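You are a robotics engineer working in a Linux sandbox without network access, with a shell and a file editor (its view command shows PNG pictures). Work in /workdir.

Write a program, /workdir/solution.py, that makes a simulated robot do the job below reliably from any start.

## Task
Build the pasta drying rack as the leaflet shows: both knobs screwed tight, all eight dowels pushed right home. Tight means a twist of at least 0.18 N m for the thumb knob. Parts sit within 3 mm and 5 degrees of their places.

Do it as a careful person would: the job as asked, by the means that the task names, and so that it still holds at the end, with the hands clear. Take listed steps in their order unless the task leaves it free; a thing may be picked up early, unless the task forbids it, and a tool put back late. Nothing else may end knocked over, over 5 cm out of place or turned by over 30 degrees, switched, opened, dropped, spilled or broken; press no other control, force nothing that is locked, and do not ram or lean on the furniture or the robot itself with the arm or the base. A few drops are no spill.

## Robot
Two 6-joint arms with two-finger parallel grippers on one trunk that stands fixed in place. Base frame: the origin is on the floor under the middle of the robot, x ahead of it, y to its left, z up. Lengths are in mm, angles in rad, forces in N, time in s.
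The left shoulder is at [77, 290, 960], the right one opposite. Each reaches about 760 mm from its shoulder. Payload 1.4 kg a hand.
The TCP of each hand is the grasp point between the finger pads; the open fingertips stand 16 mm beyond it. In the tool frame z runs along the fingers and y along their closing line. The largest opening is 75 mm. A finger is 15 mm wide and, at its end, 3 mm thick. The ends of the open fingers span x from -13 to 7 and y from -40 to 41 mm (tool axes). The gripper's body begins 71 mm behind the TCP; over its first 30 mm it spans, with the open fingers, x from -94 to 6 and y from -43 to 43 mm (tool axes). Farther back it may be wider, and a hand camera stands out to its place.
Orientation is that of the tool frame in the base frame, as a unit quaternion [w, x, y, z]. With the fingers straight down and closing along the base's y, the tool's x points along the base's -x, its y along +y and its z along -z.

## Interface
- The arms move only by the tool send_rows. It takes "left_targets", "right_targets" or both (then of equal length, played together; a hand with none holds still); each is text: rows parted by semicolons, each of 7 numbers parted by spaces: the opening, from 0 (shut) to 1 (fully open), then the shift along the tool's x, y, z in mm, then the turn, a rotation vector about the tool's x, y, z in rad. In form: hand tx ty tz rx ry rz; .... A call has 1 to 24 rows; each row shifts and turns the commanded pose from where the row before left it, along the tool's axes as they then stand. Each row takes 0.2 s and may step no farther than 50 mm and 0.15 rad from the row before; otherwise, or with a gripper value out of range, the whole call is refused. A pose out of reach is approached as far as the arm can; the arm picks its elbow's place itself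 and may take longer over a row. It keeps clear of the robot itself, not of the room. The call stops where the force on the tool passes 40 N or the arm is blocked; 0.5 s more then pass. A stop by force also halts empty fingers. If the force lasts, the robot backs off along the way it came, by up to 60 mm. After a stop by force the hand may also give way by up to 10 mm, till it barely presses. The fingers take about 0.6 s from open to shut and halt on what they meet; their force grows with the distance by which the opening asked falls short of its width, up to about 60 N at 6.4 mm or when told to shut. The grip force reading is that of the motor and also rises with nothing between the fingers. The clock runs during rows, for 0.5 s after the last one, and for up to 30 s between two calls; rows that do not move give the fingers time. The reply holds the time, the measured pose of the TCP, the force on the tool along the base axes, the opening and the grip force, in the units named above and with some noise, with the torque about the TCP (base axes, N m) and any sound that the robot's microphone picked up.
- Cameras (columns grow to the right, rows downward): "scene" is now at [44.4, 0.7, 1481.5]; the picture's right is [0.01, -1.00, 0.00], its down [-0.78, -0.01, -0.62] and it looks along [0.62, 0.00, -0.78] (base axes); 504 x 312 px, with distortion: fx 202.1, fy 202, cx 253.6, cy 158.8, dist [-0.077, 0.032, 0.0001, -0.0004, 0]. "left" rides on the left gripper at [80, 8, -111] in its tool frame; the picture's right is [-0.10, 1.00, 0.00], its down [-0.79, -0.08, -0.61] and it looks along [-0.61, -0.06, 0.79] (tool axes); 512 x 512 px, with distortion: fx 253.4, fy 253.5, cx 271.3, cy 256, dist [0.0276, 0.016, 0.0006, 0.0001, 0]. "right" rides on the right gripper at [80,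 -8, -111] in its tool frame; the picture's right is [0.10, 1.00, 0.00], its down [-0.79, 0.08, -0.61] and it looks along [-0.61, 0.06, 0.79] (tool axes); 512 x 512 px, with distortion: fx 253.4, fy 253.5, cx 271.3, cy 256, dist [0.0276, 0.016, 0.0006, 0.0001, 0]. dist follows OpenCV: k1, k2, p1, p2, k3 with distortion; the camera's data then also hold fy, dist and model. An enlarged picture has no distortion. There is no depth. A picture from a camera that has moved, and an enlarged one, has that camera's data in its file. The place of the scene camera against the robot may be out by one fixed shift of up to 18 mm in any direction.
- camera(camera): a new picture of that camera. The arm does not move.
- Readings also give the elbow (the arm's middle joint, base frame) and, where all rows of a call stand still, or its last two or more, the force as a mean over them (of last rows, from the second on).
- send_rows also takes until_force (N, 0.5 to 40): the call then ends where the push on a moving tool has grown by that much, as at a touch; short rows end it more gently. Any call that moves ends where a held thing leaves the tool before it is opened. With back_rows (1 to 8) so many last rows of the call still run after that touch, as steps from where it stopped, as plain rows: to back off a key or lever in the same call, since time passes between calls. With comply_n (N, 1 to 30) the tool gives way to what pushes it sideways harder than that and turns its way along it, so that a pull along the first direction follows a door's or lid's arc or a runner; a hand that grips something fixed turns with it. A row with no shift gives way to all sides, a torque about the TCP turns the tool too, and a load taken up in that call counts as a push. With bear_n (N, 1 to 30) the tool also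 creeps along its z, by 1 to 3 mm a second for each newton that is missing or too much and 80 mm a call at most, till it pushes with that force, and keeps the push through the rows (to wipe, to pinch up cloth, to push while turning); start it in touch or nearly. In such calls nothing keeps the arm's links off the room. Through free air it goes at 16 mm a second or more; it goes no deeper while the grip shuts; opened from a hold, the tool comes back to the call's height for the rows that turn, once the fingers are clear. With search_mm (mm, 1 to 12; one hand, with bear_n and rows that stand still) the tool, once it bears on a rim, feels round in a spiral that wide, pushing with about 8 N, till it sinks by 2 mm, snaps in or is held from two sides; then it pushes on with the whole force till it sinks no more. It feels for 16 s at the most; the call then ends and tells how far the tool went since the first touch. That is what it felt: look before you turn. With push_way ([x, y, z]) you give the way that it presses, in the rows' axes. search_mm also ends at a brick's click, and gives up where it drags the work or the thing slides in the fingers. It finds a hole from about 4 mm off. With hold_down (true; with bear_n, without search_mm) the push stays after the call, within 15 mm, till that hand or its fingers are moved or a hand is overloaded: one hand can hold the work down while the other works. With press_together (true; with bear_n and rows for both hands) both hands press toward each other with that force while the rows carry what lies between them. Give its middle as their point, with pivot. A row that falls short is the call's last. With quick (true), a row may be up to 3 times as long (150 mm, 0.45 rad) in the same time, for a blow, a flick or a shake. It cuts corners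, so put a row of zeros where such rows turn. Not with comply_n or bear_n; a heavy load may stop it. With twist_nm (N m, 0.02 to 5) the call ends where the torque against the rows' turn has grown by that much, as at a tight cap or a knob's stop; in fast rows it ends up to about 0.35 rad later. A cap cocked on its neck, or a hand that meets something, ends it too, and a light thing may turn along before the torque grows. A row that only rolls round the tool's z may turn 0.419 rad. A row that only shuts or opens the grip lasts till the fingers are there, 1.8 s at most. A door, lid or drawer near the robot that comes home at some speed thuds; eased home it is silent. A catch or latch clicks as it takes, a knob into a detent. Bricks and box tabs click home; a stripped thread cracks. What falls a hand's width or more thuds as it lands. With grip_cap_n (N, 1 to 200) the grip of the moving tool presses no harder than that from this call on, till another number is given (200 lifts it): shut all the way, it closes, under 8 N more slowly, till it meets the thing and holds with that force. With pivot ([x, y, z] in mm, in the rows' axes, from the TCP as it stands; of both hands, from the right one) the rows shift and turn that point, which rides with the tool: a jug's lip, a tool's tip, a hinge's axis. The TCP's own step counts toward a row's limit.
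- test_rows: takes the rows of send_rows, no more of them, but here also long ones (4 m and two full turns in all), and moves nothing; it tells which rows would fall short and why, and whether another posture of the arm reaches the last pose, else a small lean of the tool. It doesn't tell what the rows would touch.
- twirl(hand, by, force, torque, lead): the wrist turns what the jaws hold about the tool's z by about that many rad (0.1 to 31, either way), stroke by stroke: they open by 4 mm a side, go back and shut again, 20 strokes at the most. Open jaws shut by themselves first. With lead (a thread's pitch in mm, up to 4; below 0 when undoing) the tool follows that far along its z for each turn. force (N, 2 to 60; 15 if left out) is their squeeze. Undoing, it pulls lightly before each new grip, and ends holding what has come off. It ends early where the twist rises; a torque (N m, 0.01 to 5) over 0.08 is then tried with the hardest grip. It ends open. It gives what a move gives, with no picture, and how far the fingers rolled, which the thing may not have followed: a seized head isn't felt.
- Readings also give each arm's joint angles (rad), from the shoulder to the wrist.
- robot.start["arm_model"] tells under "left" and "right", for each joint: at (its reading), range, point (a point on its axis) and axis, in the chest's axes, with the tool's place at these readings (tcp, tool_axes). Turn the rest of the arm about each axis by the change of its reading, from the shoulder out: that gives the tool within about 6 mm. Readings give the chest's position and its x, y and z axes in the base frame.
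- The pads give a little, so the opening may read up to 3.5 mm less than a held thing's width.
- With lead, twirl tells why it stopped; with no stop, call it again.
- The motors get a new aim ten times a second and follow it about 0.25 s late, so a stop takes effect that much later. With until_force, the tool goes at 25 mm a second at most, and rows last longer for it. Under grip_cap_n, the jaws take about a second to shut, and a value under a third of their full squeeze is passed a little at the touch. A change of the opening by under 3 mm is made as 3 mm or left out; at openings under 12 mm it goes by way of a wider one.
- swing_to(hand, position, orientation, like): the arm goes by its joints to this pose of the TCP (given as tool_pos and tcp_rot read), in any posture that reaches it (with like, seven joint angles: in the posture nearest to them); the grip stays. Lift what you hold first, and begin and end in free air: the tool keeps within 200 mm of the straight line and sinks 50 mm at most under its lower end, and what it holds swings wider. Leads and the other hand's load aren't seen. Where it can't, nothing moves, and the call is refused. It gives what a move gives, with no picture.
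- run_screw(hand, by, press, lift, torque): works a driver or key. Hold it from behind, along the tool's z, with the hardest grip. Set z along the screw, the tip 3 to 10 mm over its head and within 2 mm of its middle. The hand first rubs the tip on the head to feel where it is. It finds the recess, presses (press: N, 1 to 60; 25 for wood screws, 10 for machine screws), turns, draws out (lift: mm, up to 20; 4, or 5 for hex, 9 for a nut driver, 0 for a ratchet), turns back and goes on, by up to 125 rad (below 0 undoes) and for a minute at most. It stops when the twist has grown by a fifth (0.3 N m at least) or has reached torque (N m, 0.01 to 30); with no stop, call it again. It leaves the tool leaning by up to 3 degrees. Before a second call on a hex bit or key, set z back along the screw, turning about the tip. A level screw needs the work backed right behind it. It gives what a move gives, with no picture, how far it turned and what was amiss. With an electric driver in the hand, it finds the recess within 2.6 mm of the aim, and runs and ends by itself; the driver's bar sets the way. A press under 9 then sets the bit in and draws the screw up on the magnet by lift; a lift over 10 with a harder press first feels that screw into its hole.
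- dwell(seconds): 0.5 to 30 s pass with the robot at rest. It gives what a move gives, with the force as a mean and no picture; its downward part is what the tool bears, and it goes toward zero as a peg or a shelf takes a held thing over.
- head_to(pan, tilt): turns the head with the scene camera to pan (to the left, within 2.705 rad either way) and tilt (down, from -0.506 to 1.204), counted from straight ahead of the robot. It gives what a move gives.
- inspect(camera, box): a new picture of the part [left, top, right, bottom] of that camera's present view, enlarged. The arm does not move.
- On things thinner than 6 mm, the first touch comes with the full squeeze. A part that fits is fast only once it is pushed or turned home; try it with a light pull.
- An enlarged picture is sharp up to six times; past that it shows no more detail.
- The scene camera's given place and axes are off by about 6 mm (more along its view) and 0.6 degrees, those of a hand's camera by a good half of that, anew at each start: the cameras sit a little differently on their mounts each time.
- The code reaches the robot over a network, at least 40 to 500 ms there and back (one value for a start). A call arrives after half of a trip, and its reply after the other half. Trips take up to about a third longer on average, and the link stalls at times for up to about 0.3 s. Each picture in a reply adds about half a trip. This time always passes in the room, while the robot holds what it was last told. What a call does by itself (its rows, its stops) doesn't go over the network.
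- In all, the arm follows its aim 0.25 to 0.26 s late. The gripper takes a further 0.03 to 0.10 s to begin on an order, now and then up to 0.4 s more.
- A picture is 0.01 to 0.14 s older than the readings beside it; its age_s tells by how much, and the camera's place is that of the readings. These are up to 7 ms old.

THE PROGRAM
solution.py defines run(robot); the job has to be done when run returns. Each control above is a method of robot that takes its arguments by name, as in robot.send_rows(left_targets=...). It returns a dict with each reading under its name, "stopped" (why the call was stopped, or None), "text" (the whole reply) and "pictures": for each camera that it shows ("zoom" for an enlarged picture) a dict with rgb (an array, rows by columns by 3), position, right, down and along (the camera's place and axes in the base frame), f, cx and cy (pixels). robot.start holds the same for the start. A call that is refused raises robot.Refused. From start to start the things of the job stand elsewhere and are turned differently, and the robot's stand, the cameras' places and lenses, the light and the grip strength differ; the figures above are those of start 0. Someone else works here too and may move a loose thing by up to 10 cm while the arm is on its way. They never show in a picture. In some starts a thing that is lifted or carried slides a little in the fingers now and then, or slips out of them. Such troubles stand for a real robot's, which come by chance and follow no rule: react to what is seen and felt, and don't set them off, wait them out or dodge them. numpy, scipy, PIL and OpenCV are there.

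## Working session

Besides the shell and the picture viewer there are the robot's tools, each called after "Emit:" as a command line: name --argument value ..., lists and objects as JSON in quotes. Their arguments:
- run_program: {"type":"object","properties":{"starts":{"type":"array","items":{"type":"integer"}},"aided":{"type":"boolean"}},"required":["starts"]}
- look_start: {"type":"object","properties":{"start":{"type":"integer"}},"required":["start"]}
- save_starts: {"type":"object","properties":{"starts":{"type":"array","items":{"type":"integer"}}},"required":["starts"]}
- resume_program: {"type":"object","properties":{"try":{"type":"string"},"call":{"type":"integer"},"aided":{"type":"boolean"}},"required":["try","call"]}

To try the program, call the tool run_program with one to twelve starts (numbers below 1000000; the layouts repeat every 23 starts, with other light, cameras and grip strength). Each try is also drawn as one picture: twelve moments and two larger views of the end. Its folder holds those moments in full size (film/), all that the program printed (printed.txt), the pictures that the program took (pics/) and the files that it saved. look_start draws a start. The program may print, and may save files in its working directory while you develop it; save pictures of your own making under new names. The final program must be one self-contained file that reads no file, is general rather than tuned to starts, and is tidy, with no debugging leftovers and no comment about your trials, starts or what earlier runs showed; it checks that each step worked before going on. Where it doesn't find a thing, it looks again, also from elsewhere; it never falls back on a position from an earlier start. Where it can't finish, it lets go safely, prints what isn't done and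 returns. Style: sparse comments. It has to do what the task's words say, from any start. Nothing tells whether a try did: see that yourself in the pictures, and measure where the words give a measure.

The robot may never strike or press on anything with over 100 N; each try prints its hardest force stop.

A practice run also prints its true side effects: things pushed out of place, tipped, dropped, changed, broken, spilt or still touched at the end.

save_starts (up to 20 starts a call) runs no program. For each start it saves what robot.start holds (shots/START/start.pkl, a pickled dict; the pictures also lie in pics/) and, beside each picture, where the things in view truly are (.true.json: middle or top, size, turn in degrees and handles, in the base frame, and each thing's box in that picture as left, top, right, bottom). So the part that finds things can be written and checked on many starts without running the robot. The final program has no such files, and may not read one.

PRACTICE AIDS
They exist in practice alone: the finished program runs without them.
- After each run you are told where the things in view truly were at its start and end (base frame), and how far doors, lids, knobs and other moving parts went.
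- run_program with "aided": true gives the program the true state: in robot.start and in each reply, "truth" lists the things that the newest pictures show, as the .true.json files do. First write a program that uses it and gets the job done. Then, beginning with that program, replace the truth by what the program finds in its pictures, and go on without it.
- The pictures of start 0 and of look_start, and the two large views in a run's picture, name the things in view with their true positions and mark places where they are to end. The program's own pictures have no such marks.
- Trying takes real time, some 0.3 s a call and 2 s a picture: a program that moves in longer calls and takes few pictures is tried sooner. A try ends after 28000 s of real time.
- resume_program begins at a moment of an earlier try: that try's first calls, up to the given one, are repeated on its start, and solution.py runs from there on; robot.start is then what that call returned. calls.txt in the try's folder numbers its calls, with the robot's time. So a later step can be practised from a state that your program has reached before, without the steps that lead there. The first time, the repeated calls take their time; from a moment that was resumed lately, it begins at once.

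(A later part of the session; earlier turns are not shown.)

View /workdir/runs/004_start1/film.png

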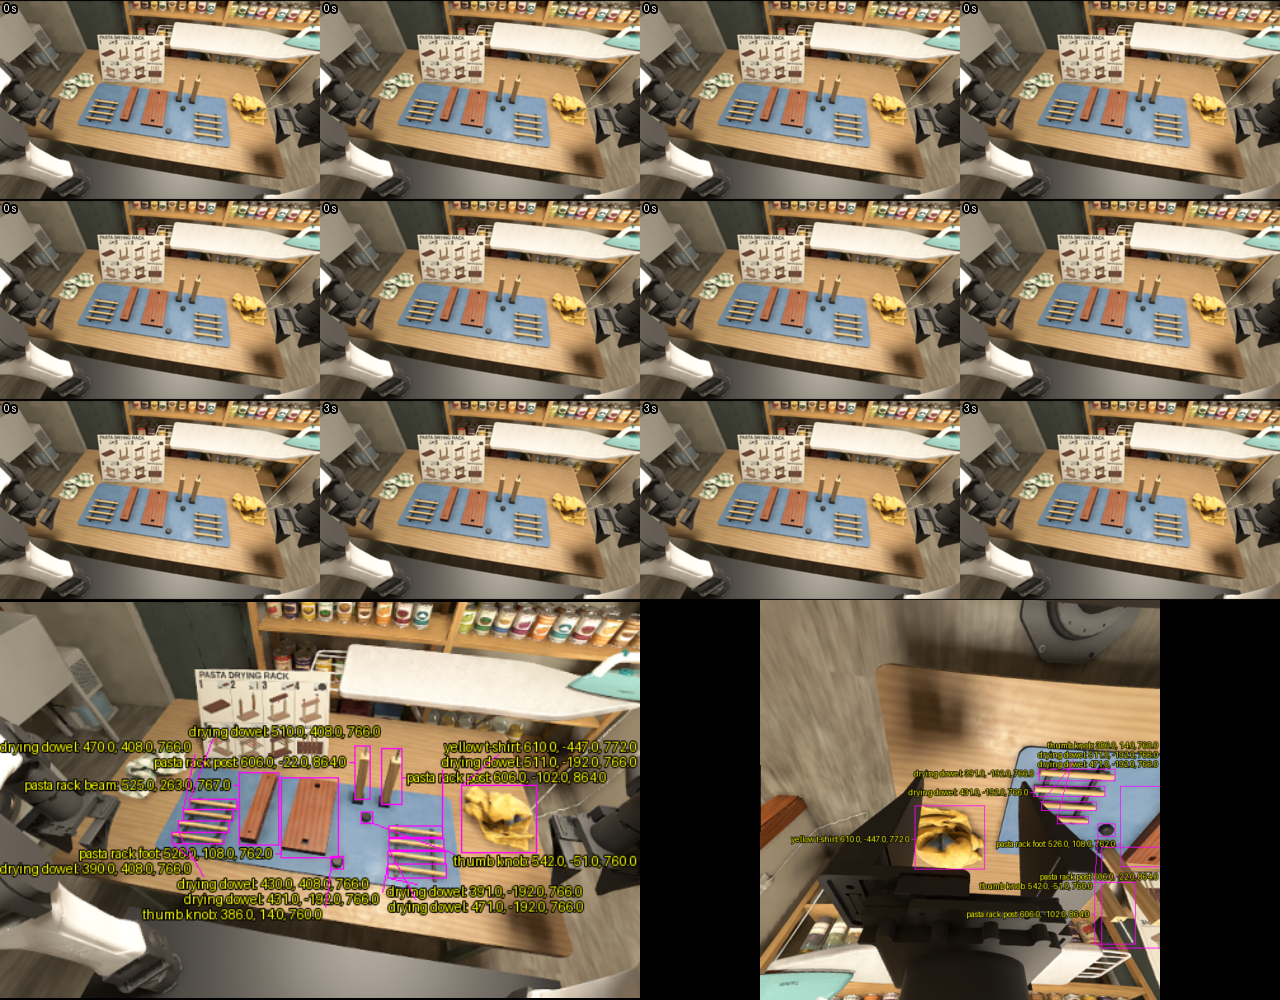

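```bash
cd /workdir; cat runs/004_start1/pics/003_zoom.json; python3 -c "
from PIL import Image
ims=[Image.open(f'runs/004_start1/pics/00{i}_zoom.png') for i in (3,4,5,6)]
print([i.size for i in ims])
W=Image.new('RGB',(1512,940))
for k,i in enumerate(ims): W.paste(i.resize((756,470),Image.LANCZOS),((k%2)*756,(k//2)*470))
W.save('pics/leaf.png')
import pickle
W=Image.new('RGB',(504*3,312*4))
for k,s in enumerate([0,2,3,5,6,8,9,10,15,18,19,21]):
    d=pickle.load(open(f'shots/{s}/start.pkl','rb'))
    W.paste(Image.fromarray(d['pictures']['scene']['rgb']),((k%3)*504,(k//3)*312))
W.save('pics/scenes.png')
"
```

```text
{"position": [40.3, 14.5, 1478.0], "right": [0.1657, -0.9862, 0.0], "down": [-0.7952, -0.1336, -0.5915], "along": [0.5833, 0.098, -0.8063], "f": 1329.7, "cx": 686.8, "cy": 650.6, "age_s": 0.041}[(504, 313), (504, 313), (504, 313), (504, 313)]
```

View /workdir/pics/leaf.png

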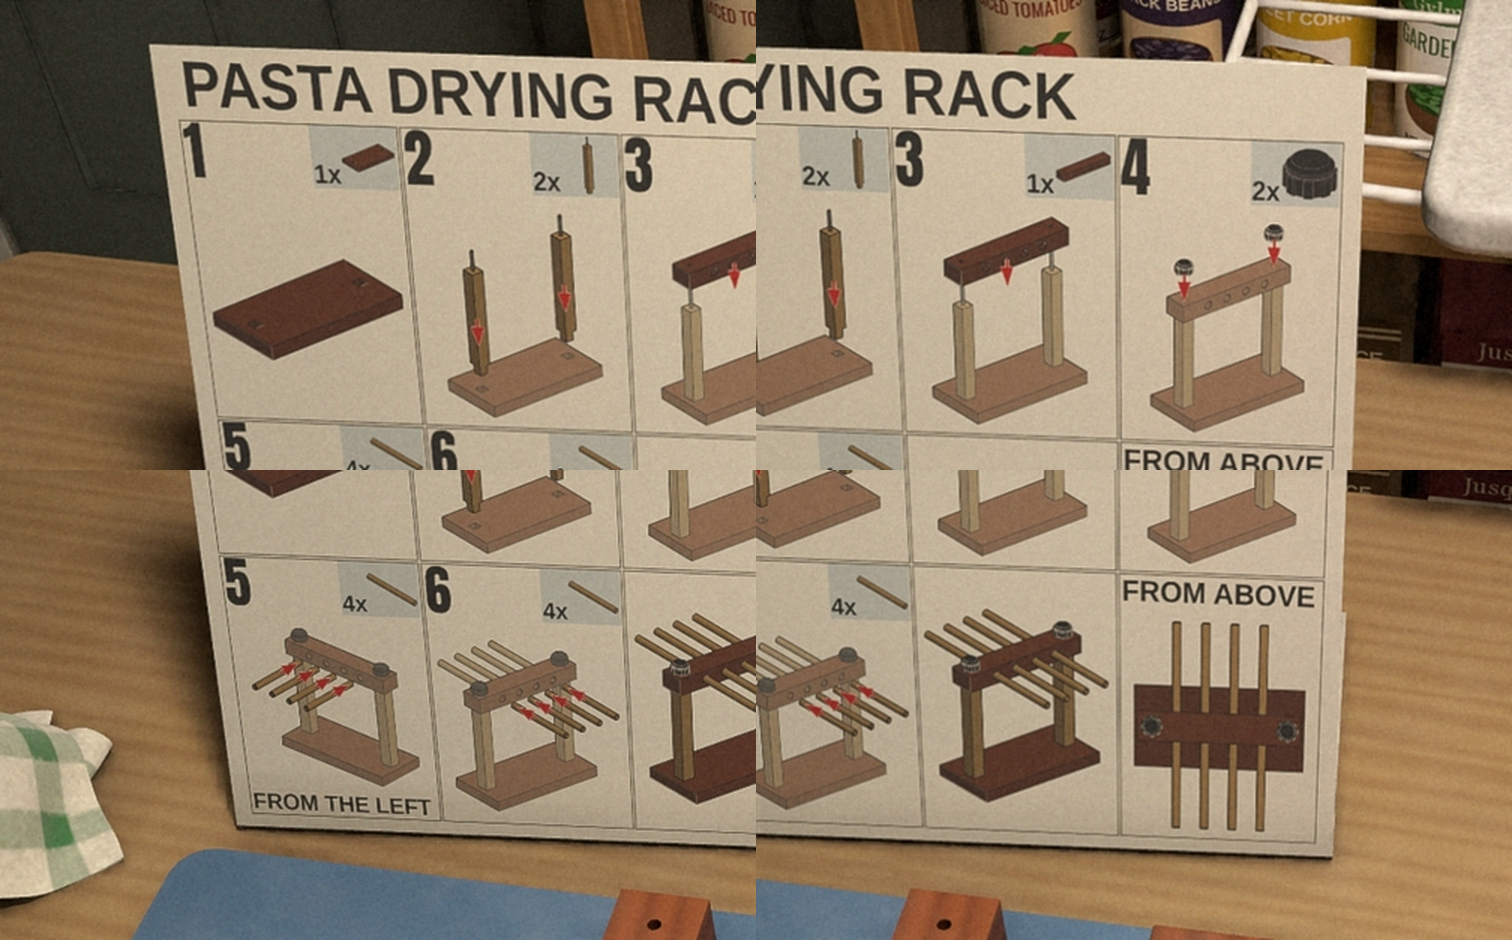

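View /workdir/pics/scenes.png

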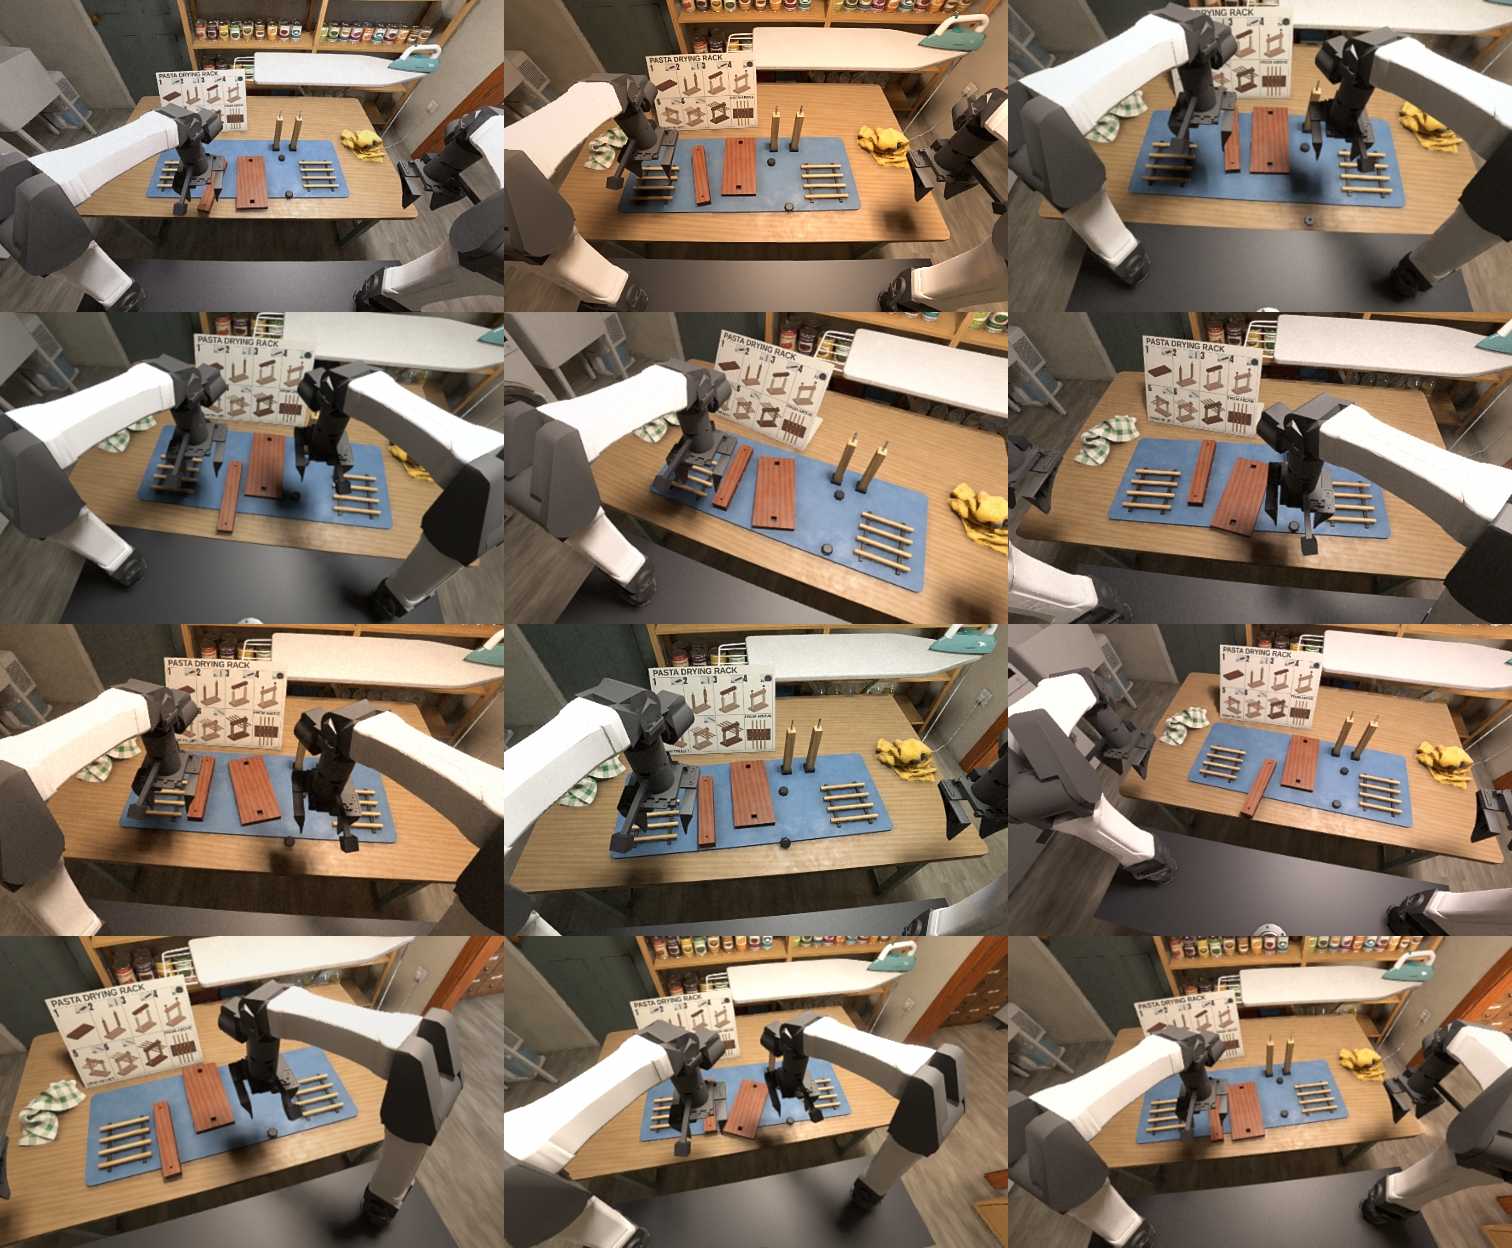

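```bash
mkdir -p /workdir/dev; cd /workdir/dev; cat > kin.py <<'E'
import numpy as np
from scipy.spatial.transform import Rotation as Rot
def rv(v): return Rot.from_rotvec(v).as_matrix()
def logr(R): return Rot.from_matrix(R).as_rotvec()
def quat(q): return Rot.from_quat([q[1],q[2],q[3],q[0]]).as_matrix()
def T(R=None,p=None):
    M=np.eye(4)
    if R is not None: M[:3,:3]=R
    if p is not None: M[:3,3]=p
    return M
J=[0,1,3,4,5,6]
class Kin:
    def __init__(s,start,side):
        m=start['arm_model'][side]
        C=np.array(start['chest axes']).T; c=np.array(start['chest position'])
        s.at=np.array(m['at'])[J]; s.rng=np.array(m['range'])[J]
        s.pt=np.array(m['point'])[J]@C.T+c
        ax=np.array(m['axis'])[J]@C.T; s.ax=ax/np.linalg.norm(ax,axis=1)[:,None]
        R=C@np.array(m['tool_axes']).T
        u,_,v=np.linalg.svd(R)
        s.M=T(u@v,C@np.array(m['tcp'])+c)
    def fk(s,q,full=False):
        G=np.eye(4); P=[];A=[]
        for i in range(6):
            P.append(G[:3,:3]@s.pt[i]+G[:3,3]); A.append(G[:3,:3]@s.ax[i])
            R=rv(s.ax[i]*(q[i]-s.at[i]))
            G=G@T(R,s.pt[i]-R@s.pt[i])
        G=G@s.M
        return (G,np.array(P),np.array(A)) if full else G
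    def jac(s,q):
        G,P,A=s.fk(q,True)
        return G,np.vstack([np.cross(A,G[:3,3]-P).T,A.T])
    def ik(s,X,q0=None,it=60):
        q=np.array(s.at if q0 is None else q0,float)
        W=np.array([1,1,1,200,200,200.])
        for k in range(it):
            G,Jm=s.jac(q)
            e=np.r_[X[:3,3]-G[:3,3],logr(X[:3,:3]@G[:3,:3].T)]*W
            if np.linalg.norm(e)<0.05: break
            Jw=Jm*W[:,None]
            d=np.linalg.solve(Jw.T@Jw+25*np.eye(6),Jw.T@e)
            d*=min(1,0.4/np.abs(d).max())
            q=np.clip(q+d,s.rng[:,0],s.rng[:,1])
        return q,np.linalg.norm(e)
E
python3 - <<'E'
import pickle,numpy as np
from kin import *
np.set_printoptions(precision=3,suppress=True,linewidth=200)
d=pickle.load(open('../shots/0/start.pkl','rb'))
for side in ['left','right']:
    k=Kin(d,side)
    G,P,A=k.fk([0,0,np.pi/2,0,np.pi/2,0],True)
    print(side,G,P,A,sep='\n')
d1=pickle.load(open('../shots/5/start.pkl','rb'))
k=Kin(d1,'right');G,P,A=k.fk([0,0,np.pi/2,0,np.pi/2,0],True);print(G,P,A,sep='\n')
k=Kin(d,'right')
D=np.diag([-1,1,-1.])
for yaw in [0,-90,90]:
  print('yaw',yaw)
  for z in [760,860,960,1000,1030,1060]:
    out=[]
    for x in range(200,700,25):
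        R=rv([0,0,np.radians(yaw)])@D
        q,e=k.ik(T(R,[x,0,z]),[0.6,0.5,1.3,1.2,1.57,0.6-np.radians(yaw)])
        out.append('%d'%x if e<1 else '---')
    print(z,' '.join(out))
E
```

```text
left
[[   0.       0.       1.     565.432]
 [   0.       1.      -0.     299.757]
 [  -1.       0.       0.    1239.986]
 [   0.       0.       0.       1.   ]]
[[  60.12   299.976  919.1  ]
 [  80.09   299.982  960.   ]
 [  80.173  299.92  1224.027]
 [ 325.115  299.813 1283.961]
 [ 399.108  299.792 1323.467]
 [ 434.416  299.82  1283.942]]
[[ 0.  0. -1.]
 [ 0.  1.  0.]
 [ 0.  1.  0.]
 [ 0.  1.  0.]
 [ 0. -0.  1.]
 [-1.  0. -0.]]
right
[[  -0.       0.       1.     565.2  ]
 [  -0.       1.      -0.    -300.188]
 [  -1.      -0.      -0.    1239.961]
 [   0.       0.       0.       1.   ]]
[[  59.88  -300.024  919.1  ]
 [  79.882 -300.007  960.   ]
 [  79.878 -300.04  1223.978]
 [ 324.934 -300.108 1284.014]
 [ 398.923 -300.12  1323.436]
 [ 434.24  -300.145 1283.996]]
[[ 0.  0.  1.]
 [ 0.  1.  0.]
 [ 0.  1. -0.]
 [ 0.  1.  0.]
 [ 0. -0. -1.]
 [ 1. -0. -0.]]
[[   0.       0.       1.     565.119]
 [  -0.       1.      -0.    -300.254]
 [  -1.      -0.       0.    1240.063]
 [   0.       0.       0.       1.   ]]
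[[  59.78  -300.024  919.2  ]
 [  79.761 -299.951  960.1  ]
 [  79.764 -299.955 1224.109]
 [ 324.825 -300.071 1284.12 ]
 [ 398.84  -300.109 1323.577]
 [ 434.127 -300.172 1284.092]]
[[ 0.  0.  1.]
 [ 0.  1.  0.]
 [ 0.  1.  0.]
 [ 0.  1.  0.]
 [-0.  0. -1.]
 [ 1. -0.  0.]]
yaw 0
760 200 225 250 275 300 325 350 375 400 425 450 --- --- --- --- --- --- --- --- ---
860 200 225 250 275 300 325 350 375 400 425 --- --- --- --- --- --- --- --- --- ---
960 200 225 250 275 300 325 350 --- --- --- --- --- --- --- --- --- --- --- --- ---
1000 200 225 250 275 --- --- --- --- --- --- --- --- --- --- --- --- --- --- --- ---
1030 --- --- --- --- --- --- --- --- --- --- --- --- --- --- --- --- --- --- --- ---
1060 --- --- --- --- --- --- --- --- --- --- --- --- --- --- --- --- --- --- --- ---
yaw -90
760 --- --- --- --- --- --- --- --- --- --- --- --- --- --- --- --- --- --- --- ---
860 --- --- --- --- --- --- --- --- --- --- --- --- --- --- --- --- --- --- --- ---
960 --- --- --- --- --- --- --- --- --- --- --- --- --- --- --- --- --- --- --- ---
1000 --- --- --- --- --- --- --- --- --- --- --- --- --- --- --- --- --- --- --- ---
1030 --- --- --- --- --- --- --- --- --- --- --- --- --- --- --- --- --- --- --- ---
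1060 --- --- --- --- --- --- --- --- --- --- --- --- --- --- --- --- --- --- --- ---
yaw 90
760 200 225 250 275 300 325 350 375 400 425 450 --- --- --- --- --- --- --- --- ---
860 200 225 250 275 300 325 350 375 400 425 --- --- --- --- --- --- --- --- --- ---
960 200 225 250 275 300 325 350 --- --- --- --- --- --- --- --- --- --- --- --- ---
1000 200 225 250 --- --- --- --- --- --- --- --- --- --- --- --- --- --- --- --- ---
1030 --- --- --- --- --- --- --- --- --- --- --- --- --- --- --- --- --- --- --- ---
1060 --- --- --- --- --- --- --- --- --- --- --- --- --- --- --- --- --- --- --- ---
```

```bash
cd /workdir; cat > solution.py <<'E'
import os, time
def show(tag, r, t0):
    print('-----', tag, 'real %.1f' % (time.time()-t0), list(r.get('pictures', {}).keys()), r['stopped'])
    print(r['text'])
def run(robot):
    print(os.getcwd(), os.listdir('.'), os.path.exists('/workdir/dev/kin.py'))
    print([m for m in dir(robot) if not m.startswith('_')])
    print(robot.start.keys())
    print(robot.start.get('truth'))
    t0=time.time(); r=robot.send_rows(right_targets="1 0 0 0 0 0 0"); show('still', r, t0)
    print(r.keys())
    t0=time.time(); r=robot.send_rows(right_targets="1 -25 25 10 0 0 0;1 -25 25 10 0 0 0;1 -25 25 10 0 0 0;1 -25 25 10 0 0 0"); show('move', r, t0)
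    t0=time.time(); r=robot.dwell(seconds=1); show('dwell', r, t0)
    t0=time.time(); r=robot.test_rows(right_targets="1 -200 0 0 0 0 0;1 -200 0 0 0 0 0"); show('test', r, t0)
    for i in range(6):
        t0=time.time(); r=robot.send_rows(right_targets="1 0 2 0 0 0 0"); print(r['right_tool_pos'], r['right_tcp_rot'], r['right_ft_force'], r['clock'], time.time()-t0)
    for i in range(6):
        t0=time.time(); r=robot.send_rows(right_targets="1 0 -2 0 0 0 0"); print(r['right_tool_pos'], r['right_tcp_rot'], r['right_ft_force'], r['clock'], time.time()-t0)
    for i in range(6):
        t0=time.time(); r=robot.send_rows(right_targets="1 0 0 2 0 0 0"); print(r['right_tool_pos'], r['right_tcp_rot'], r['right_ft_force'], r['clock'], time.time()-t0)
    for i in range(6):
        t0=time.time(); r=robot.send_rows(right_targets="1 0 0 -2 0 0 0"); print(r['right_tool_pos'], r['right_tcp_rot'], r['right_ft_force'], r['clock'], time.time()-t0)
    t0=time.time(); r=robot.camera(camera='right'); show('cam', r, t0)
    t0=time.time(); r=robot.inspect(camera='right', box=[200,180,360,340]); show('insp', r, t0)
    t0=time.time(); r=robot.head_to(pan=0, tilt=1.0); show('head', r, t0)
E
```

```text
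(no output)
```

Emit:
run_program --starts '[1]' --aided true

```text
start 1: the program ran to its end; ended at 28 s after 31 calls; force stops 0; side effects: none; picture: runs/005_start1/film.png
truly, at the start (base frame, mm): pasta rack foot middle [526.0, 108.0, 762.0], turned -90.0 degrees; pasta rack post middle [606.0, -22.0, 864.0], turned -90.0 degrees; pasta rack post middle [606.0, -102.0, 864.0], turned -90.0 degrees; pasta rack beam middle [525.0, 263.0, 767.0], turned -90.0 degrees; drying dowel middle [390.0, 408.0, 766.0], turned -180.0 degrees; drying dowel middle [430.0, 408.0, 766.0], turned -180.0 degrees; drying dowel middle [470.0, 408.0, 766.0], turned -180.0 degrees; drying dowel middle [510.0, 408.0, 766.0], turned -180.0 degrees; drying dowel middle [391.0, -192.0, 766.0], turned -180.0 degrees; drying dowel middle [431.0, -192.0, 766.0], turned -180.0 degrees; drying dowel middle [471.0, -192.0, 766.0], turned -180.0 degrees; drying dowel middle [511.0, -192.0, 766.0], turned -180.0 degrees; thumb knob middle [542.0, -51.0, 760.0], turned -103.0 degrees; thumb knob middle [386.0, 14.0, 760.0], turned -91.0 degrees; yellow t-shirt middle [610.0, -447.0, 772.0], its own corners (two of the hem, then the upper outer ends) [[615.0, -526.0, 741.0], [606.0, -454.0, 741.0], [709.0, -398.0, 741.0], [534.0, -502.0, 741.0]], the middle of its top edge [633.0, -363.0, 745.0], 20% lying open
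truly, at the end (base frame, mm): pasta rack foot middle [526.0, 108.0, 762.0], turned -90.0 degrees; pasta rack post middle [606.0, -22.0, 864.0], turned -90.0 degrees; pasta rack post middle [606.0, -102.0, 864.0], turned -90.0 degrees; pasta rack beam middle [525.0, 263.0, 767.0], turned -90.0 degrees; drying dowel middle [390.0, 408.0, 766.0], turned -180.0 degrees; drying dowel middle [430.0, 408.0, 766.0], turned -180.0 degrees; drying dowel middle [470.0, 408.0, 766.0], turned -180.0 degrees; drying dowel middle [510.0, 408.0, 766.0], turned -180.0 degrees; drying dowel middle [391.0, -192.0, 766.0], turned -180.0 degrees; drying dowel middle [431.0, -192.0, 766.0], turned -180.0 degrees; drying dowel middle [471.0, -192.0, 766.0], turned -180.0 degrees; drying dowel middle [511.0, -192.0, 766.0], turned -180.0 degrees; thumb knob middle [542.0, -51.0, 760.0], turned -103.0 degrees; thumb knob middle [386.0, 14.0, 760.0], turned -91.0 degrees; yellow t-shirt middle [610.0, -447.0, 772.0], its own corners (two of the hem, then the upper outer ends) [[615.0, -526.0, 741.0], [606.0, -454.0, 741.0], [709.0, -398.0, 741.0], [534.0, -502.0, 741.0]], the middle of its top edge [633.0, -363.0, 745.0], 20% lying open
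, -0.003] [4.2, 0.0, 1.7] 10.6 0.22612905502319336
[392.2, -307.9, 960.4] [0.003, 0.001, 1.0, -0.003] [0.5, 1.0, 0.0] 11.5 0.3267202377319336
[392.2, -309.7, 960.4] [0.003, 0.001, 1.0, -0.003] [0.0, 1.2, 0.4] 12.4 0.2101290225982666
[391.9, -312.0, 960.4] [0.003, 0.002, 1.0, -0.003] [4.5, 1.3, 2.5] 13.3 0.21633100509643555
[392.3, -314.3, 960.8] [0.003, 0.002, 1.0, -0.003] [-2.4, 0.4, -0.5] 14.2 0.22607421875
[392.3, -316.3, 960.7] [0.003, 0.002, 1.0, -0.003] [-2.6, 0.2, -0.7] 15.1 0.21898198127746582
[393.0, -316.4, 960.3] [0.004, 0.002, 1.0, -0.003] [1.0, -1.2, 0.2] 16.0 0.22656536102294922
[392.5, -316.5, 958.3] [0.004, 0.002, 1.0, -0.003] [6.3, 1.5, 2.6] 17.0 0.350283145904541
[392.2, -316.4, 956.0] [0.003, 0.002, 1.0, -0.003] [6.1, 0.0, 1.7] 18.0 0.2406606674194336
[391.9, -316.2, 954.0] [0.002, 0.002, 1.0, -0.003] [1.0, 0.0, 0.8] 18.9 0.2228395938873291
[392.7, -316.3, 953.0] [0.004, 0.002, 1.0, -0.003] [-0.7, 0.4, 1.1] 19.8 0.2119448184967041
[392.1, -316.7, 950.1] [0.002, 0.002, 1.0, -0.003] [0.0, 0.4, 1.3] 20.7 0.2081434726715088
[391.6, -316.6, 950.2] [0.001, 0.002, 1.0, -0.003] [-2.6, -0.8, -1.5] 21.6 0.21477556228637695
[391.9, -317.3, 952.2] [0.002, 0.002, 1.0, -0.003] [-1.5, -0.1, -0.1] 22.5 0.3421359062194824
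[392.5, -317.0, 954.1] [0.003, 0.002, 1.0, -0.003] [-1.8, 0.2, -1.3] 23.4 0.2236802577972412
[392.0, -317.4, 955.8] [0.002, 0.002, 1.0, -0.003] [-1.7, -0.4, -1.9] 24.3 0.21503210067749023
[392.0, -317.1, 958.0] [0.002, 0.002, 1.0, -0.003] [-1.8, 0.4, -0.8] 25.3 0.22098946571350098
[392.6, -317.4, 959.9] [0.003, 0.002, 1.0, -0.003] [-1.9, -0.2, -0.2] 26.2 0.2382795810699463
----- cam real 0.5 ['right'] None
taken
----- insp real 0.4 ['zoom'] None
3.21 times; it has an f, cx and cy of its own
----- head real 0.4 [] None
clock: 28.0
left_tool_pos: [224.1, 503.0, 972.7]
left_tcp_rot: [0.003, 0.0, 1.0, 0.006]
left_ft_force: [0.3, -0.4, 0.1]
left_moment: [-0.06, -0.02, -0.03]
left_grip_width: 75.0
left_finger_force: 0.1
left_joint angles: [-0.77, 0.059, 0.0, 1.792, 1.278, 1.576, -0.768]
left_elbow: [85.9, 324.7, 1224.0]
right_tool_pos: [392.7, -317.4, 959.9]
right_tcp_rot: [0.003, 0.002, 1.0, -0.003]
right_ft_force: [-1.7, -0.8, -0.7]
right_moment: [0.06, -0.03, -0.02]
right_grip_width: 75.0
right_finger_force: 0.0
right_joint angles: [-0.044, 0.401, 0.0, 1.419, 1.316, 1.576, -0.04]
right_elbow: [183.0, -305.0, 1202.9]
chest position: [0.0, 0.1, 960.0]
chest axes: [[1.0, 0.0, 0.0], [0.0, 1.0, 0.0], [0.0, 0.0, 1.0]]
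head pan, tilt: [0.0, 1.0]
```

```bash
cd /workdir; cut -c1-700 runs/005_start1/printed.txt | head -90
```

```text
/workdir/runs/005_start1 ['.link', 'solution.py', 'printed.txt', 'pics'] True
['Refused', 'start']
dict_keys(['stopped', 'text', 'clock', 'left_tool_pos', 'left_tcp_rot', 'left_ft_force', 'left_moment', 'left_grip_width', 'left_finger_force', 'left_joint angles', 'left_elbow', 'right_tool_pos', 'right_tcp_rot', 'right_ft_force', 'right_moment', 'right_grip_width', 'right_finger_force', 'right_joint angles', 'right_elbow', 'chest position', 'chest axes', 'head pan, tilt', 'truth', 'pictures', 'arm_model'])
[{'name': 'pasta rack foot', 'centre': [526.0, 108.0, 762.0], 'size': [120.0, 250.0, 20.0], 'yaw': -90.0, 'tilt': 0, 'foot_top_z': [752.0, 772.0]}, {'name': 'pasta rack post', 'centre': [606.0, -22.0, 864.0], 'size': [24.0, 24.0, 224.0], 'yaw': -90.0, 'tilt': 0, 'foot_top_z': [752.0, 976.0]}, {'name': 'pasta rack post', 'centre': [606.0, -102.0, 864.0], 'size': [24.0, 24.0, 224.0], 'yaw': -90.0, 'tilt': 0, 'foot_top_z': [752.0, 976.0]}, {'name': 'pasta rack beam', 'centre': [525.0, 263.0, 767.0], 'size': [44.0, 240.0, 30.0], 'yaw': -90.0, 'tilt': 0, 'foot_top_z': [752.0, 782.0]}, {'name': 'drying dowel', 'centre': [390.0, 408.0, 766.0], 'size': [12.0, 12.0, 150.0], 'yaw': -180.0, 'tilt': 90,
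----- still real 0.2 [] None
clock: 0.8
left_tool_pos: [224.0, 503.0, 972.7]
left_tcp_rot: [0.003, -0.001, 1.0, 0.006]
left_ft_force: [0.3, -0.3, -0.5]
left_mean force: [0.05, 0.11, -0.08]
left_moment: [-0.03, 0.03, 0.02]
left_grip_width: 75.0
left_finger_force: 0.0
left_joint angles: [-0.77, 0.059, 0.0, 1.794, 1.278, 1.576, -0.77]
left_elbow: [85.9, 324.7, 1224.0]
right_tool_pos: [292.0, -417.7, 1001.2]
right_tcp_rot: [0.001, 0.001, 1.0, -0.006]
right_ft_force: [-0.4, -0.2, -0.3]
right_mean force: [0.01, 0.12, 0.16]
right_moment: [0.03, 0.01, 0.02]
right_grip_width: 75.0
right_finger_force: 0.0
right_joint angles: [-0.396, 0.103, 0.0, 1.634, 1.4, 1.583, -0.396]
right_elbow: [103.0, -317.9, 1223.1]
right joints allow a turn about the tool's z of: [2.618, -1.745]
chest position: [0.0, 0.1, 960.0]
chest axes: [[1.0, 0.0, 0.0], [0.0, 1.0, 0.0], [0.0, 0.0, 1.0]]
head pan, tilt: [0.166, 0.937]
dict_keys(['stopped', 'text', 'clock', 'left_tool_pos', 'left_tcp_rot', 'left_ft_force', 'left_mean force', 'left_moment', 'left_grip_width', 'left_finger_force', 'left_joint angles', 'left_elbow', 'right_tool_pos', 'right_tcp_rot', 'right_ft_force', 'right_mean force', 'right_moment', 'right_grip_width', 'right_finger_force', 'right_joint angles', 'right_elbow', "right joints allow a turn about the tool's z of", 'chest position', 'chest axes', 'head pan, tilt', 'truth', 'pictures'])
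----- move real 0.4 [] None
clock: 2.3
left_tool_pos: [224.1, 503.0, 972.7]
left_tcp_rot: [0.003, 0.0, 1.0, 0.006]
left_ft_force: [-0.7, -0.5, 0.4]
left_moment: [-0.02, 0.01, 0.01]
left_grip_width: 75.0
left_finger_force: 0.0
left_joint angles: [-0.77, 0.059, 0.0, 1.794, 1.278, 1.576, -0.768]
left_elbow: [85.9, 324.7, 1224.0]
right_tool_pos: [388.9, -317.6, 960.1]
right_tcp_rot: [0.0, 0.001, 1.0, -0.003]
right_ft_force: [-5.5, 0.8, -2.6]
right_moment: [-0.01, -0.02, 0.08]
right_grip_width: 75.0
right_finger_force: 0.1
right_joint angles: [-0.045, 0.393, 0.0, 1.431, 1.318, 1.576, -0.044]
right_elbow: [181.0, -305.1, 1204.1]
right joints allow a turn about the tool's z of: [2.094, -2.094]
chest position: [0.0, 0.1, 960.0]
chest axes: [[1.0, 0.0, 0.0], [0.0, 1.0, 0.0], [0.0, 0.0, 1.0]]
head pan, tilt: [0.166, 0.937]
----- dwell real 0.4 [] None
clock: 4.0
left_tool_pos: [224.1, 503.0, 972.7]
left_tcp_rot: [0.003, 0.0, 1.0, 0.006]
left_ft_force: [-0.5, -0.1, 0.6]
left_mean force: [-0.11, -0.19, -0.09]
left_moment: [0.0, -0.05, 0.0]
left_grip_width: 75.0
left_finger_force: 0.1
left_joint angles: [-0.77, 0.059, 0.0, 1.794, 1.278, 1.576, -0.768]
left_elbow: [85.9, 324.7, 1224.0]
right_tool_pos: [389.4, -317.0, 959.7]
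right_tcp_rot: [0.0, -0.001, 1.0, -0.003]
right_ft_force: [-2.8, 0.7, -2.5]
right_mean force: [-3.5, -0.06, -1.28]
right_moment: [0.03, 0.01, 0.01]
right_grip_width: 75.0
right_finger_force: 0.1
right_joint angles: [-0.044, 0.394, 0.0, 1.431, 1.316, 1.576, -0.044]
right_elbow: [182.0, -305.1, 1203.8]
chest position: [0.0, 0.1, 960.0]
chest axes: [[1.0, 0.0, 0.0], [0.0, 1.0, 0.0], [0.0, 0.0, 1.0]]
head pan, tilt: [0.166, 0.937]
----- test real 0.1 [] None
right hand would fall short: row 1, 2 (row 1: joint 4 at its end (1 is at the shoulder); short by 121.0 mm and 0.0 rad; no clear posture reaches the last pose from here)
[390.6, -315.7, 959.8] [0.001, 0.001, 1.0, -0.003] [-3.2, -0.1, -0.6] 5.1 0.2527122497558594
[391.8, -313.9, 960.5] [0.003, 0.001, 1.0, -0.003] [-2.8, 0.0, -0.1] 6.0 0.3889155387878418
[392.2, -312.1, 960.4] [0.003, 0.001, 1.0, -0.003] [0.2, 0.4, 0.1] 7.0 0.23125267028808594
[391.8, -309.9, 960.5] [0.002, 0.001, 1.0, -0.003] [-3.6, 0.0, -1.2] 7.9 0.22549819946289062
[392.0, -307.9, 960.4] [0.002, 0.0, 1.0, -0.003] [-1.3, -0.1, -0.5] 8.8 0.2177596092224121
[392.3, -306.3, 960.4] [0.003, 0.0, 1.0, -0.003] [-0.9, -1.0, -0.8] 9.7 0.22030901908874512
[392.3, -307.1, 960.4] [0.003, 0.001, 1.0, -0.003] [4.2, 0.0, 1.7] 10.6 0.22612905502319336
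[392.2, -307.9, 960.4] [0.003, 0.001, 1.0, -0.003] [0.5, 1.0, 0.0] 11.5 0.3267202377319336
[392.2, -309.7, 960.4] [0.003, 0.001, 1.0, -0.003] [0.0, 1.2, 0.4] 12.4 0.2101290225982666
[391.9, -312.0, 960.4] [0.003, 0.002, 1.0, -0.003] [4.5, 1.3, 2.5] 13.3 0.21633100509643555
[392.3, -314.3, 960.8] [0.003, 0.002, 1.0, -0.003] [-2.4, 0.4, -0.5] 14.2 0.22607421875
[392.3, -316.3, 960.7] [0.003, 0.002, 1.0, -0.003] [-2.6, 0.2, -0.7] 15.1 0.21898198127746582
[393.0, -316.4, 960.3] [0.004, 0.002, 1.0, -0.003] [1.0, -1.2, 0.2] 16.0 0.22656536102294922
[392.5, -316.5, 958.3] [0.004, 0.002, 1.0, -0.003] [6.3, 1.5, 2.6] 17.0 0.350283145904541
```

```bash
cd /workdir/dev; cat > exp.py <<'E'
import sys, pickle, time, numpy as np
from kin import *
np.set_printoptions(precision=3,suppress=True,linewidth=200)
D=np.diag([-1,1,-1.])
def tool(yaw,pitch,roll=0):
    """pitch: degrees below horizontal; yaw of the plane; roll about tool z"""
    return rv([0,0,np.radians(yaw)])@rv([0,-np.radians(90-pitch),0])@D@rv([0,0,np.radians(roll)])
class Bot:
    def __init__(s,robot):
        s.r=robot; s.last=robot.start; s.log=[]
        s.open={h:s.last[h+'_grip_width']/75 for h in ('left','right')}
        if 'arm_model' in robot.start: m=robot.start
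        else: m=pickle.load(open('/workdir/shots/1/start.pkl','rb'))
        s.kin={h:Kin(m,h) for h in ('left','right')}
    def call(s,name,**k):
        r=getattr(s.r,name)(**k)
        if 'left_tool_pos' in r: s.last=r
        return r
    def pose(s,h): return T(quat(s.last[h+'_tcp_rot']),s.last[h+'_tool_pos'])
    def q(s,h): return np.array(s.last[h+'_joint angles'])[J]
    def rows(s,h,A,B,step=35,turn=0.12,n=None):
        w=logr(A[:3,:3].T@B[:3,:3]); d=B[:3,3]-A[:3,3]
        n=n or int(max(1,np.ceil(np.linalg.norm(d)/step),np.ceil(np.linalg.norm(w)/turn)))
        out=[]
        for i in range(n):
            R=A[:3,:3]@rv(w*i/n)
            out.append(np.r_[s.open[h],R.T@d/n,w/n])
        return out
    def send(s,h,rows,**k):
        for i in range(0,len(rows),24):
            txt=';'.join(' '.join('%.5f'%v for v in r) for r in rows[i:i+24])
            r=s.call('send_rows',**{h+'_targets':txt},**k)
            if r['stopped']: print('stopped',r['stopped']); break
        return r
    def move(s,h,X,fix=0,step=35,**k):
        r=s.send(h,s.rows(h,s.pose(h),X,step),**k)
        for i in range(fix): r=s.send(h,s.rows(h,s.pose(h),X))
        return r
    def grip(s,h,o,**k):
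        s.open[h]=o
        return s.send(h,[np.r_[o,np.zeros(6)]],**k)
    def pic(s,cam,box=None,tag=''):
        r=s.call('camera',camera=cam) if box is None else s.call('inspect',camera=cam,box=[int(round(b)) for b in box])
        p=dict(r['pictures'][cam if box is None else 'zoom'])
        p.update(cam=cam,tag=tag,state={k:v for k,v in s.last.items() if k not in('pictures','text','arm_model')},truth=r.get('truth'))
        s.log.append(p)
        return p
    def save(s): pickle.dump(s.log,open('log.pkl','wb'))
def project(p,X):
    X=(np.atleast_2d(X)-p['position'])@np.array([p['right'],p['down'],p['along']]).T
    return X[:,:2]/X[:,2:]*p['f']+[p['cx'],p['cy']]
E
cd /workdir; cat > solution.py <<'E'
import sys; sys.path.insert(0,'/workdir/dev')
from exp import *
def run(robot):
    b=Bot(robot)
    b.pic('left',tag='home'); b.pic('right',tag='home')
    b.call('head_to',pan=0.15,tilt=0.95)
    b.pic('scene')
    for box in ([215,135,275,205],[180,130,230,200],[270,108,325,165],[295,170,360,225],[130,145,195,200]): b.pic('scene',box)
    rng=np.random.default_rng(0)
    for h,sg in (('right',-1),('left',1)):
        home=b.pose(h); n=0
        while n<26:
            y=rng.uniform(-150,130) if h=='right' else rng.uniform(50,330)
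            X=T(tool(rng.uniform(-35,35)-sg*15,rng.uniform(35,95),rng.uniform(-70,70)),[rng.uniform(300,500),y,rng.uniform(880,1020)])
            q,e=b.kin[h].ik(X,b.q(h))
            if e>1 or np.min(np.minimum(q-b.kin[h].rng[:,0],b.kin[h].rng[:,1]-q))<0.08: continue
            c=X[:3,3]+X[:3,:3]@[80,0,-111]; al=X[:3,:3]@[-0.35,0,0.93]
            v=np.array([526,108,760])-c; v/=np.linalg.norm(v)
            if v@al<0.85 or c[2]<880: continue
            n+=1
            b.move(h,X)
            print(h,n,X[:3,3],b.pose(h)[:3,3]-X[:3,3],np.degrees(logr(b.pose(h)[:3,:3]@X[:3,:3].T)),b.last[h+'_ft_force'])
            b.pic(h,tag='cal')
        b.move(h,home)
    b.save()
E
```

```text
(no output)
```

Emit:
run_program --starts '[1]' --aided true

```text
start 1: the program ran to its end; ended at 168 s after 115 calls; force stops 0; side effects: none; picture: runs/006_start1/film.png
truly, at the start (base frame, mm): pasta rack foot middle [526.0, 108.0, 762.0], turned -90.0 degrees; pasta rack post middle [606.0, -22.0, 864.0], turned -90.0 degrees; pasta rack post middle [606.0, -102.0, 864.0], turned -90.0 degrees; pasta rack beam middle [525.0, 263.0, 767.0], turned -90.0 degrees; drying dowel middle [390.0, 408.0, 766.0], turned -180.0 degrees; drying dowel middle [430.0, 408.0, 766.0], turned -180.0 degrees; drying dowel middle [470.0, 408.0, 766.0], turned -180.0 degrees; drying dowel middle [510.0, 408.0, 766.0], turned -180.0 degrees; drying dowel middle [391.0, -192.0, 766.0], turned -180.0 degrees; drying dowel middle [431.0, -192.0, 766.0], turned -180.0 degrees; drying dowel middle [471.0, -192.0, 766.0], turned -180.0 degrees; drying dowel middle [511.0, -192.0, 766.0], turned -180.0 degrees; thumb knob middle [542.0, -51.0, 760.0], turned -103.0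 degrees; thumb knob middle [386.0, 14.0, 760.0], turned -91.0 degrees; yellow t-shirt middle [610.0, -447.0, 772.0], its own corners (two of the hem, then the upper outer ends) [[615.0, -526.0, 741.0], [606.0, -454.0, 741.0], [709.0, -398.0, 741.0], [534.0, -502.0, 741.0]], the middle of its top edge [633.0, -363.0, 745.0], 20% lying open
truly, at the end (base frame, mm): pasta rack foot middle [526.0, 108.0, 762.0], turned -90.0 degrees; pasta rack post middle [606.0, -22.0, 864.0], turned -90.0 degrees; pasta rack post middle [606.0, -102.0, 864.0], turned -90.0 degrees; pasta rack beam middle [525.0, 263.0, 767.0], turned -90.0 degrees; drying dowel middle [390.0, 408.0, 766.0], turned -180.0 degrees; drying dowel middle [430.0, 408.0, 766.0], turned -180.0 degrees; drying dowel middle [470.0, 408.0, 766.0], turned -180.0 degrees; drying dowel middle [510.0, 408.0, 766.0], turned -180.0 degrees; drying dowel middle [391.0, -192.0, 766.0], turned -180.0 degrees; drying dowel middle [431.0, -192.0, 766.0], turned -180.0 degrees; drying dowel middle [471.0, -192.0, 766.0], turned -180.0 degrees; drying dowel middle [511.0, -192.0, 766.0], turned -180.0 degrees; thumb knob middle [542.0, -51.0, 760.0], turned -103.0 degrees; thumb knob middle [386.0, 14.0, 760.0], turned -91.0 degrees; yellow t-shirt middle [610.0, -447.0, 772.0], its own corners (two of the hem, then the upper outer ends) [[615.0, -526.0, 741.0], [606.0, -454.0, 741.0], [709.0, -398.0, 741.0], [534.0, -502.0, 741.0]], the middle of its top edge [633.0, -363.0, 745.0], 20% lying open
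01.104 995.634] [-0.205 -0.004  2.166] [-0.286 -0.05   0.355] [-0.7, 0.4, 1.2]
left 2 [445.225 260.854 919.212] [-0.525  0.346 -2.612] [ 0.697 -0.1   -0.522] [-5.6, -0.3, -2.0]
left 3 [479.765 103.373 892.042] [0.435 1.427 1.658] [-0.875  0.121  0.115] [-8.2, 3.6, -2.2]
left 4 [372.564 244.923 926.185] [ 1.836 -3.323  0.115] [ 0.482 -0.019  0.276] [3.6, -2.5, 2.7]
left 5 [ 332.674  314.23  1003.679] [-1.474  1.47  -1.179] [ 0.413  0.172 -0.563] [0.0, -2.3, -2.6]
left 6 [302.429 270.989 979.819] [0.971 0.211 1.981] [-0.92   0.104  0.535] [3.1, 3.1, 3.3]
left 7 [349.281 250.69  960.413] [-1.581 -0.79  -1.613] [ 1.045 -0.343 -0.613] [-2.7, -0.3, -1.9]
left 8 [417.992 160.372 977.47 ] [0.008 3.028 2.13 ] [-0.497  0.136  0.238] [-5.9, 1.9, -3.0]
left 9 [368.349  88.232 913.452] [ 2.851  0.468 -0.752] [0.207 0.384 0.548] [-0.7, 1.1, 0.3]
left 10 [314.532 280.102 882.505] [ 0.668 -1.802 -0.405] [-0.023 -0.039 -0.902] [5.0, -1.2, -0.6]
left 11 [390.418 212.392 935.252] [-1.018  1.508  0.748] [-0.385 -0.479  0.557] [-7.4, 2.1, -2.6]
left 12 [316.562 115.047 929.384] [ 1.538 -0.347 -1.484] [0.15  0.688 0.474] [1.5, -1.5, 1.8]
left 13 [489.005 195.553 902.76 ] [-0.005 -1.753  4.84 ] [ 0.285 -0.778 -0.524] [2.0, -1.3, 2.7]
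left 14 [464.561 284.344 905.069] [ 1.239  0.756 -1.469] [-0.838 -0.324  0.624] [-1.6, 0.5, -0.5]
left 15 [ 340.434  259.503 1011.307] [ 1.366 -0.503 -0.207] [ 0.938  0.501 -0.803] [5.2, -0.8, 3.2]
left 16 [426.298 325.334 929.891] [-4.498  0.866 -0.891] [-0.927  0.473  0.362] [-6.1, -0.2, -2.5]
left 17 [415.44  197.919 955.026] [ 1.96   0.281 -2.126] [ 0.627 -0.344 -0.365] [-8.0, 0.5, -2.6]
left 18 [382.791 238.133 965.988] [ 1.709 -1.033  1.512] [-0.499  0.427  0.465] [1.6, -1.2, 0.7]
left 19 [392.574 244.316 920.148] [-2.074 -0.116  0.252] [ 0.216 -0.842 -0.496] [-4.7, -0.1, -1.8]
left 20 [494.367 114.162 973.961] [1.833 1.038 0.239] [-0.149  0.082  0.182] [0.0, 1.2, -0.3]
left 21 [351.655 198.741 901.859] [-0.155 -1.041  0.541] [-0.109  0.583  0.336] [3.7, -1.1, 1.5]
left 22 [415.144 249.254 958.878] [-1.544 -0.254 -0.578] [ 0.587 -0.533 -0.691] [-5.9, 0.3, -3.1]
left 23 [478.946 312.239 886.757] [ 0.354 -0.139  1.443] [-0.238  0.373  0.429] [-5.0, -1.5, 1.6]
left 24 [338.318 105.503 896.47 ] [ 0.582  3.397 -2.27 ] [ 0.084 -0.638 -0.388] [-3.6, 4.0, -1.7]
left 25 [410.209 191.672 906.854] [-1.409 -4.072 -2.254] [ 0.015  0.966 -0.495] [-0.6, -1.0, 1.2]
left 26 [358.815  68.879 918.797] [1.485 3.921 1.903] [-0.278 -0.533  1.226] [-6.1, 5.8, -2.6]
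```

```bash
cd /workdir/dev; cat > mont.py <<'E'
import numpy as np, cv2
def montage(ims,path,cols=3,scale=1):
    ims=[cv2.resize(i,None,fx=scale,fy=scale,interpolation=cv2.INTER_AREA if scale<1 else cv2.INTER_CUBIC) for i in ims]
    h=max(i.shape[0] for i in ims); w=max(i.shape[1] for i in ims)
    rows=(len(ims)+cols-1)//cols
    W=np.zeros((rows*h,cols*w,3),np.uint8)
    for k,i in enumerate(ims): W[(k//cols)*h:(k//cols)*h+i.shape[0],(k%cols)*w:(k%cols)*w+i.shape[1]]=i
    cv2.imwrite('/workdir/pics/'+path,W[:,:,::-1])
E
python3 - <<'E'
import pickle
from mont import *
L=pickle.load(open('../runs/006_start1/log.pkl','rb'))
print(len(L))
montage([L[i]['rgb'] for i in (8,9,10,11,34,35)],'m.png')
montage([L[i]['rgb'] for i in (3,4,5,6)],'m2.png',2,1.4)
E
```

```text
60
```

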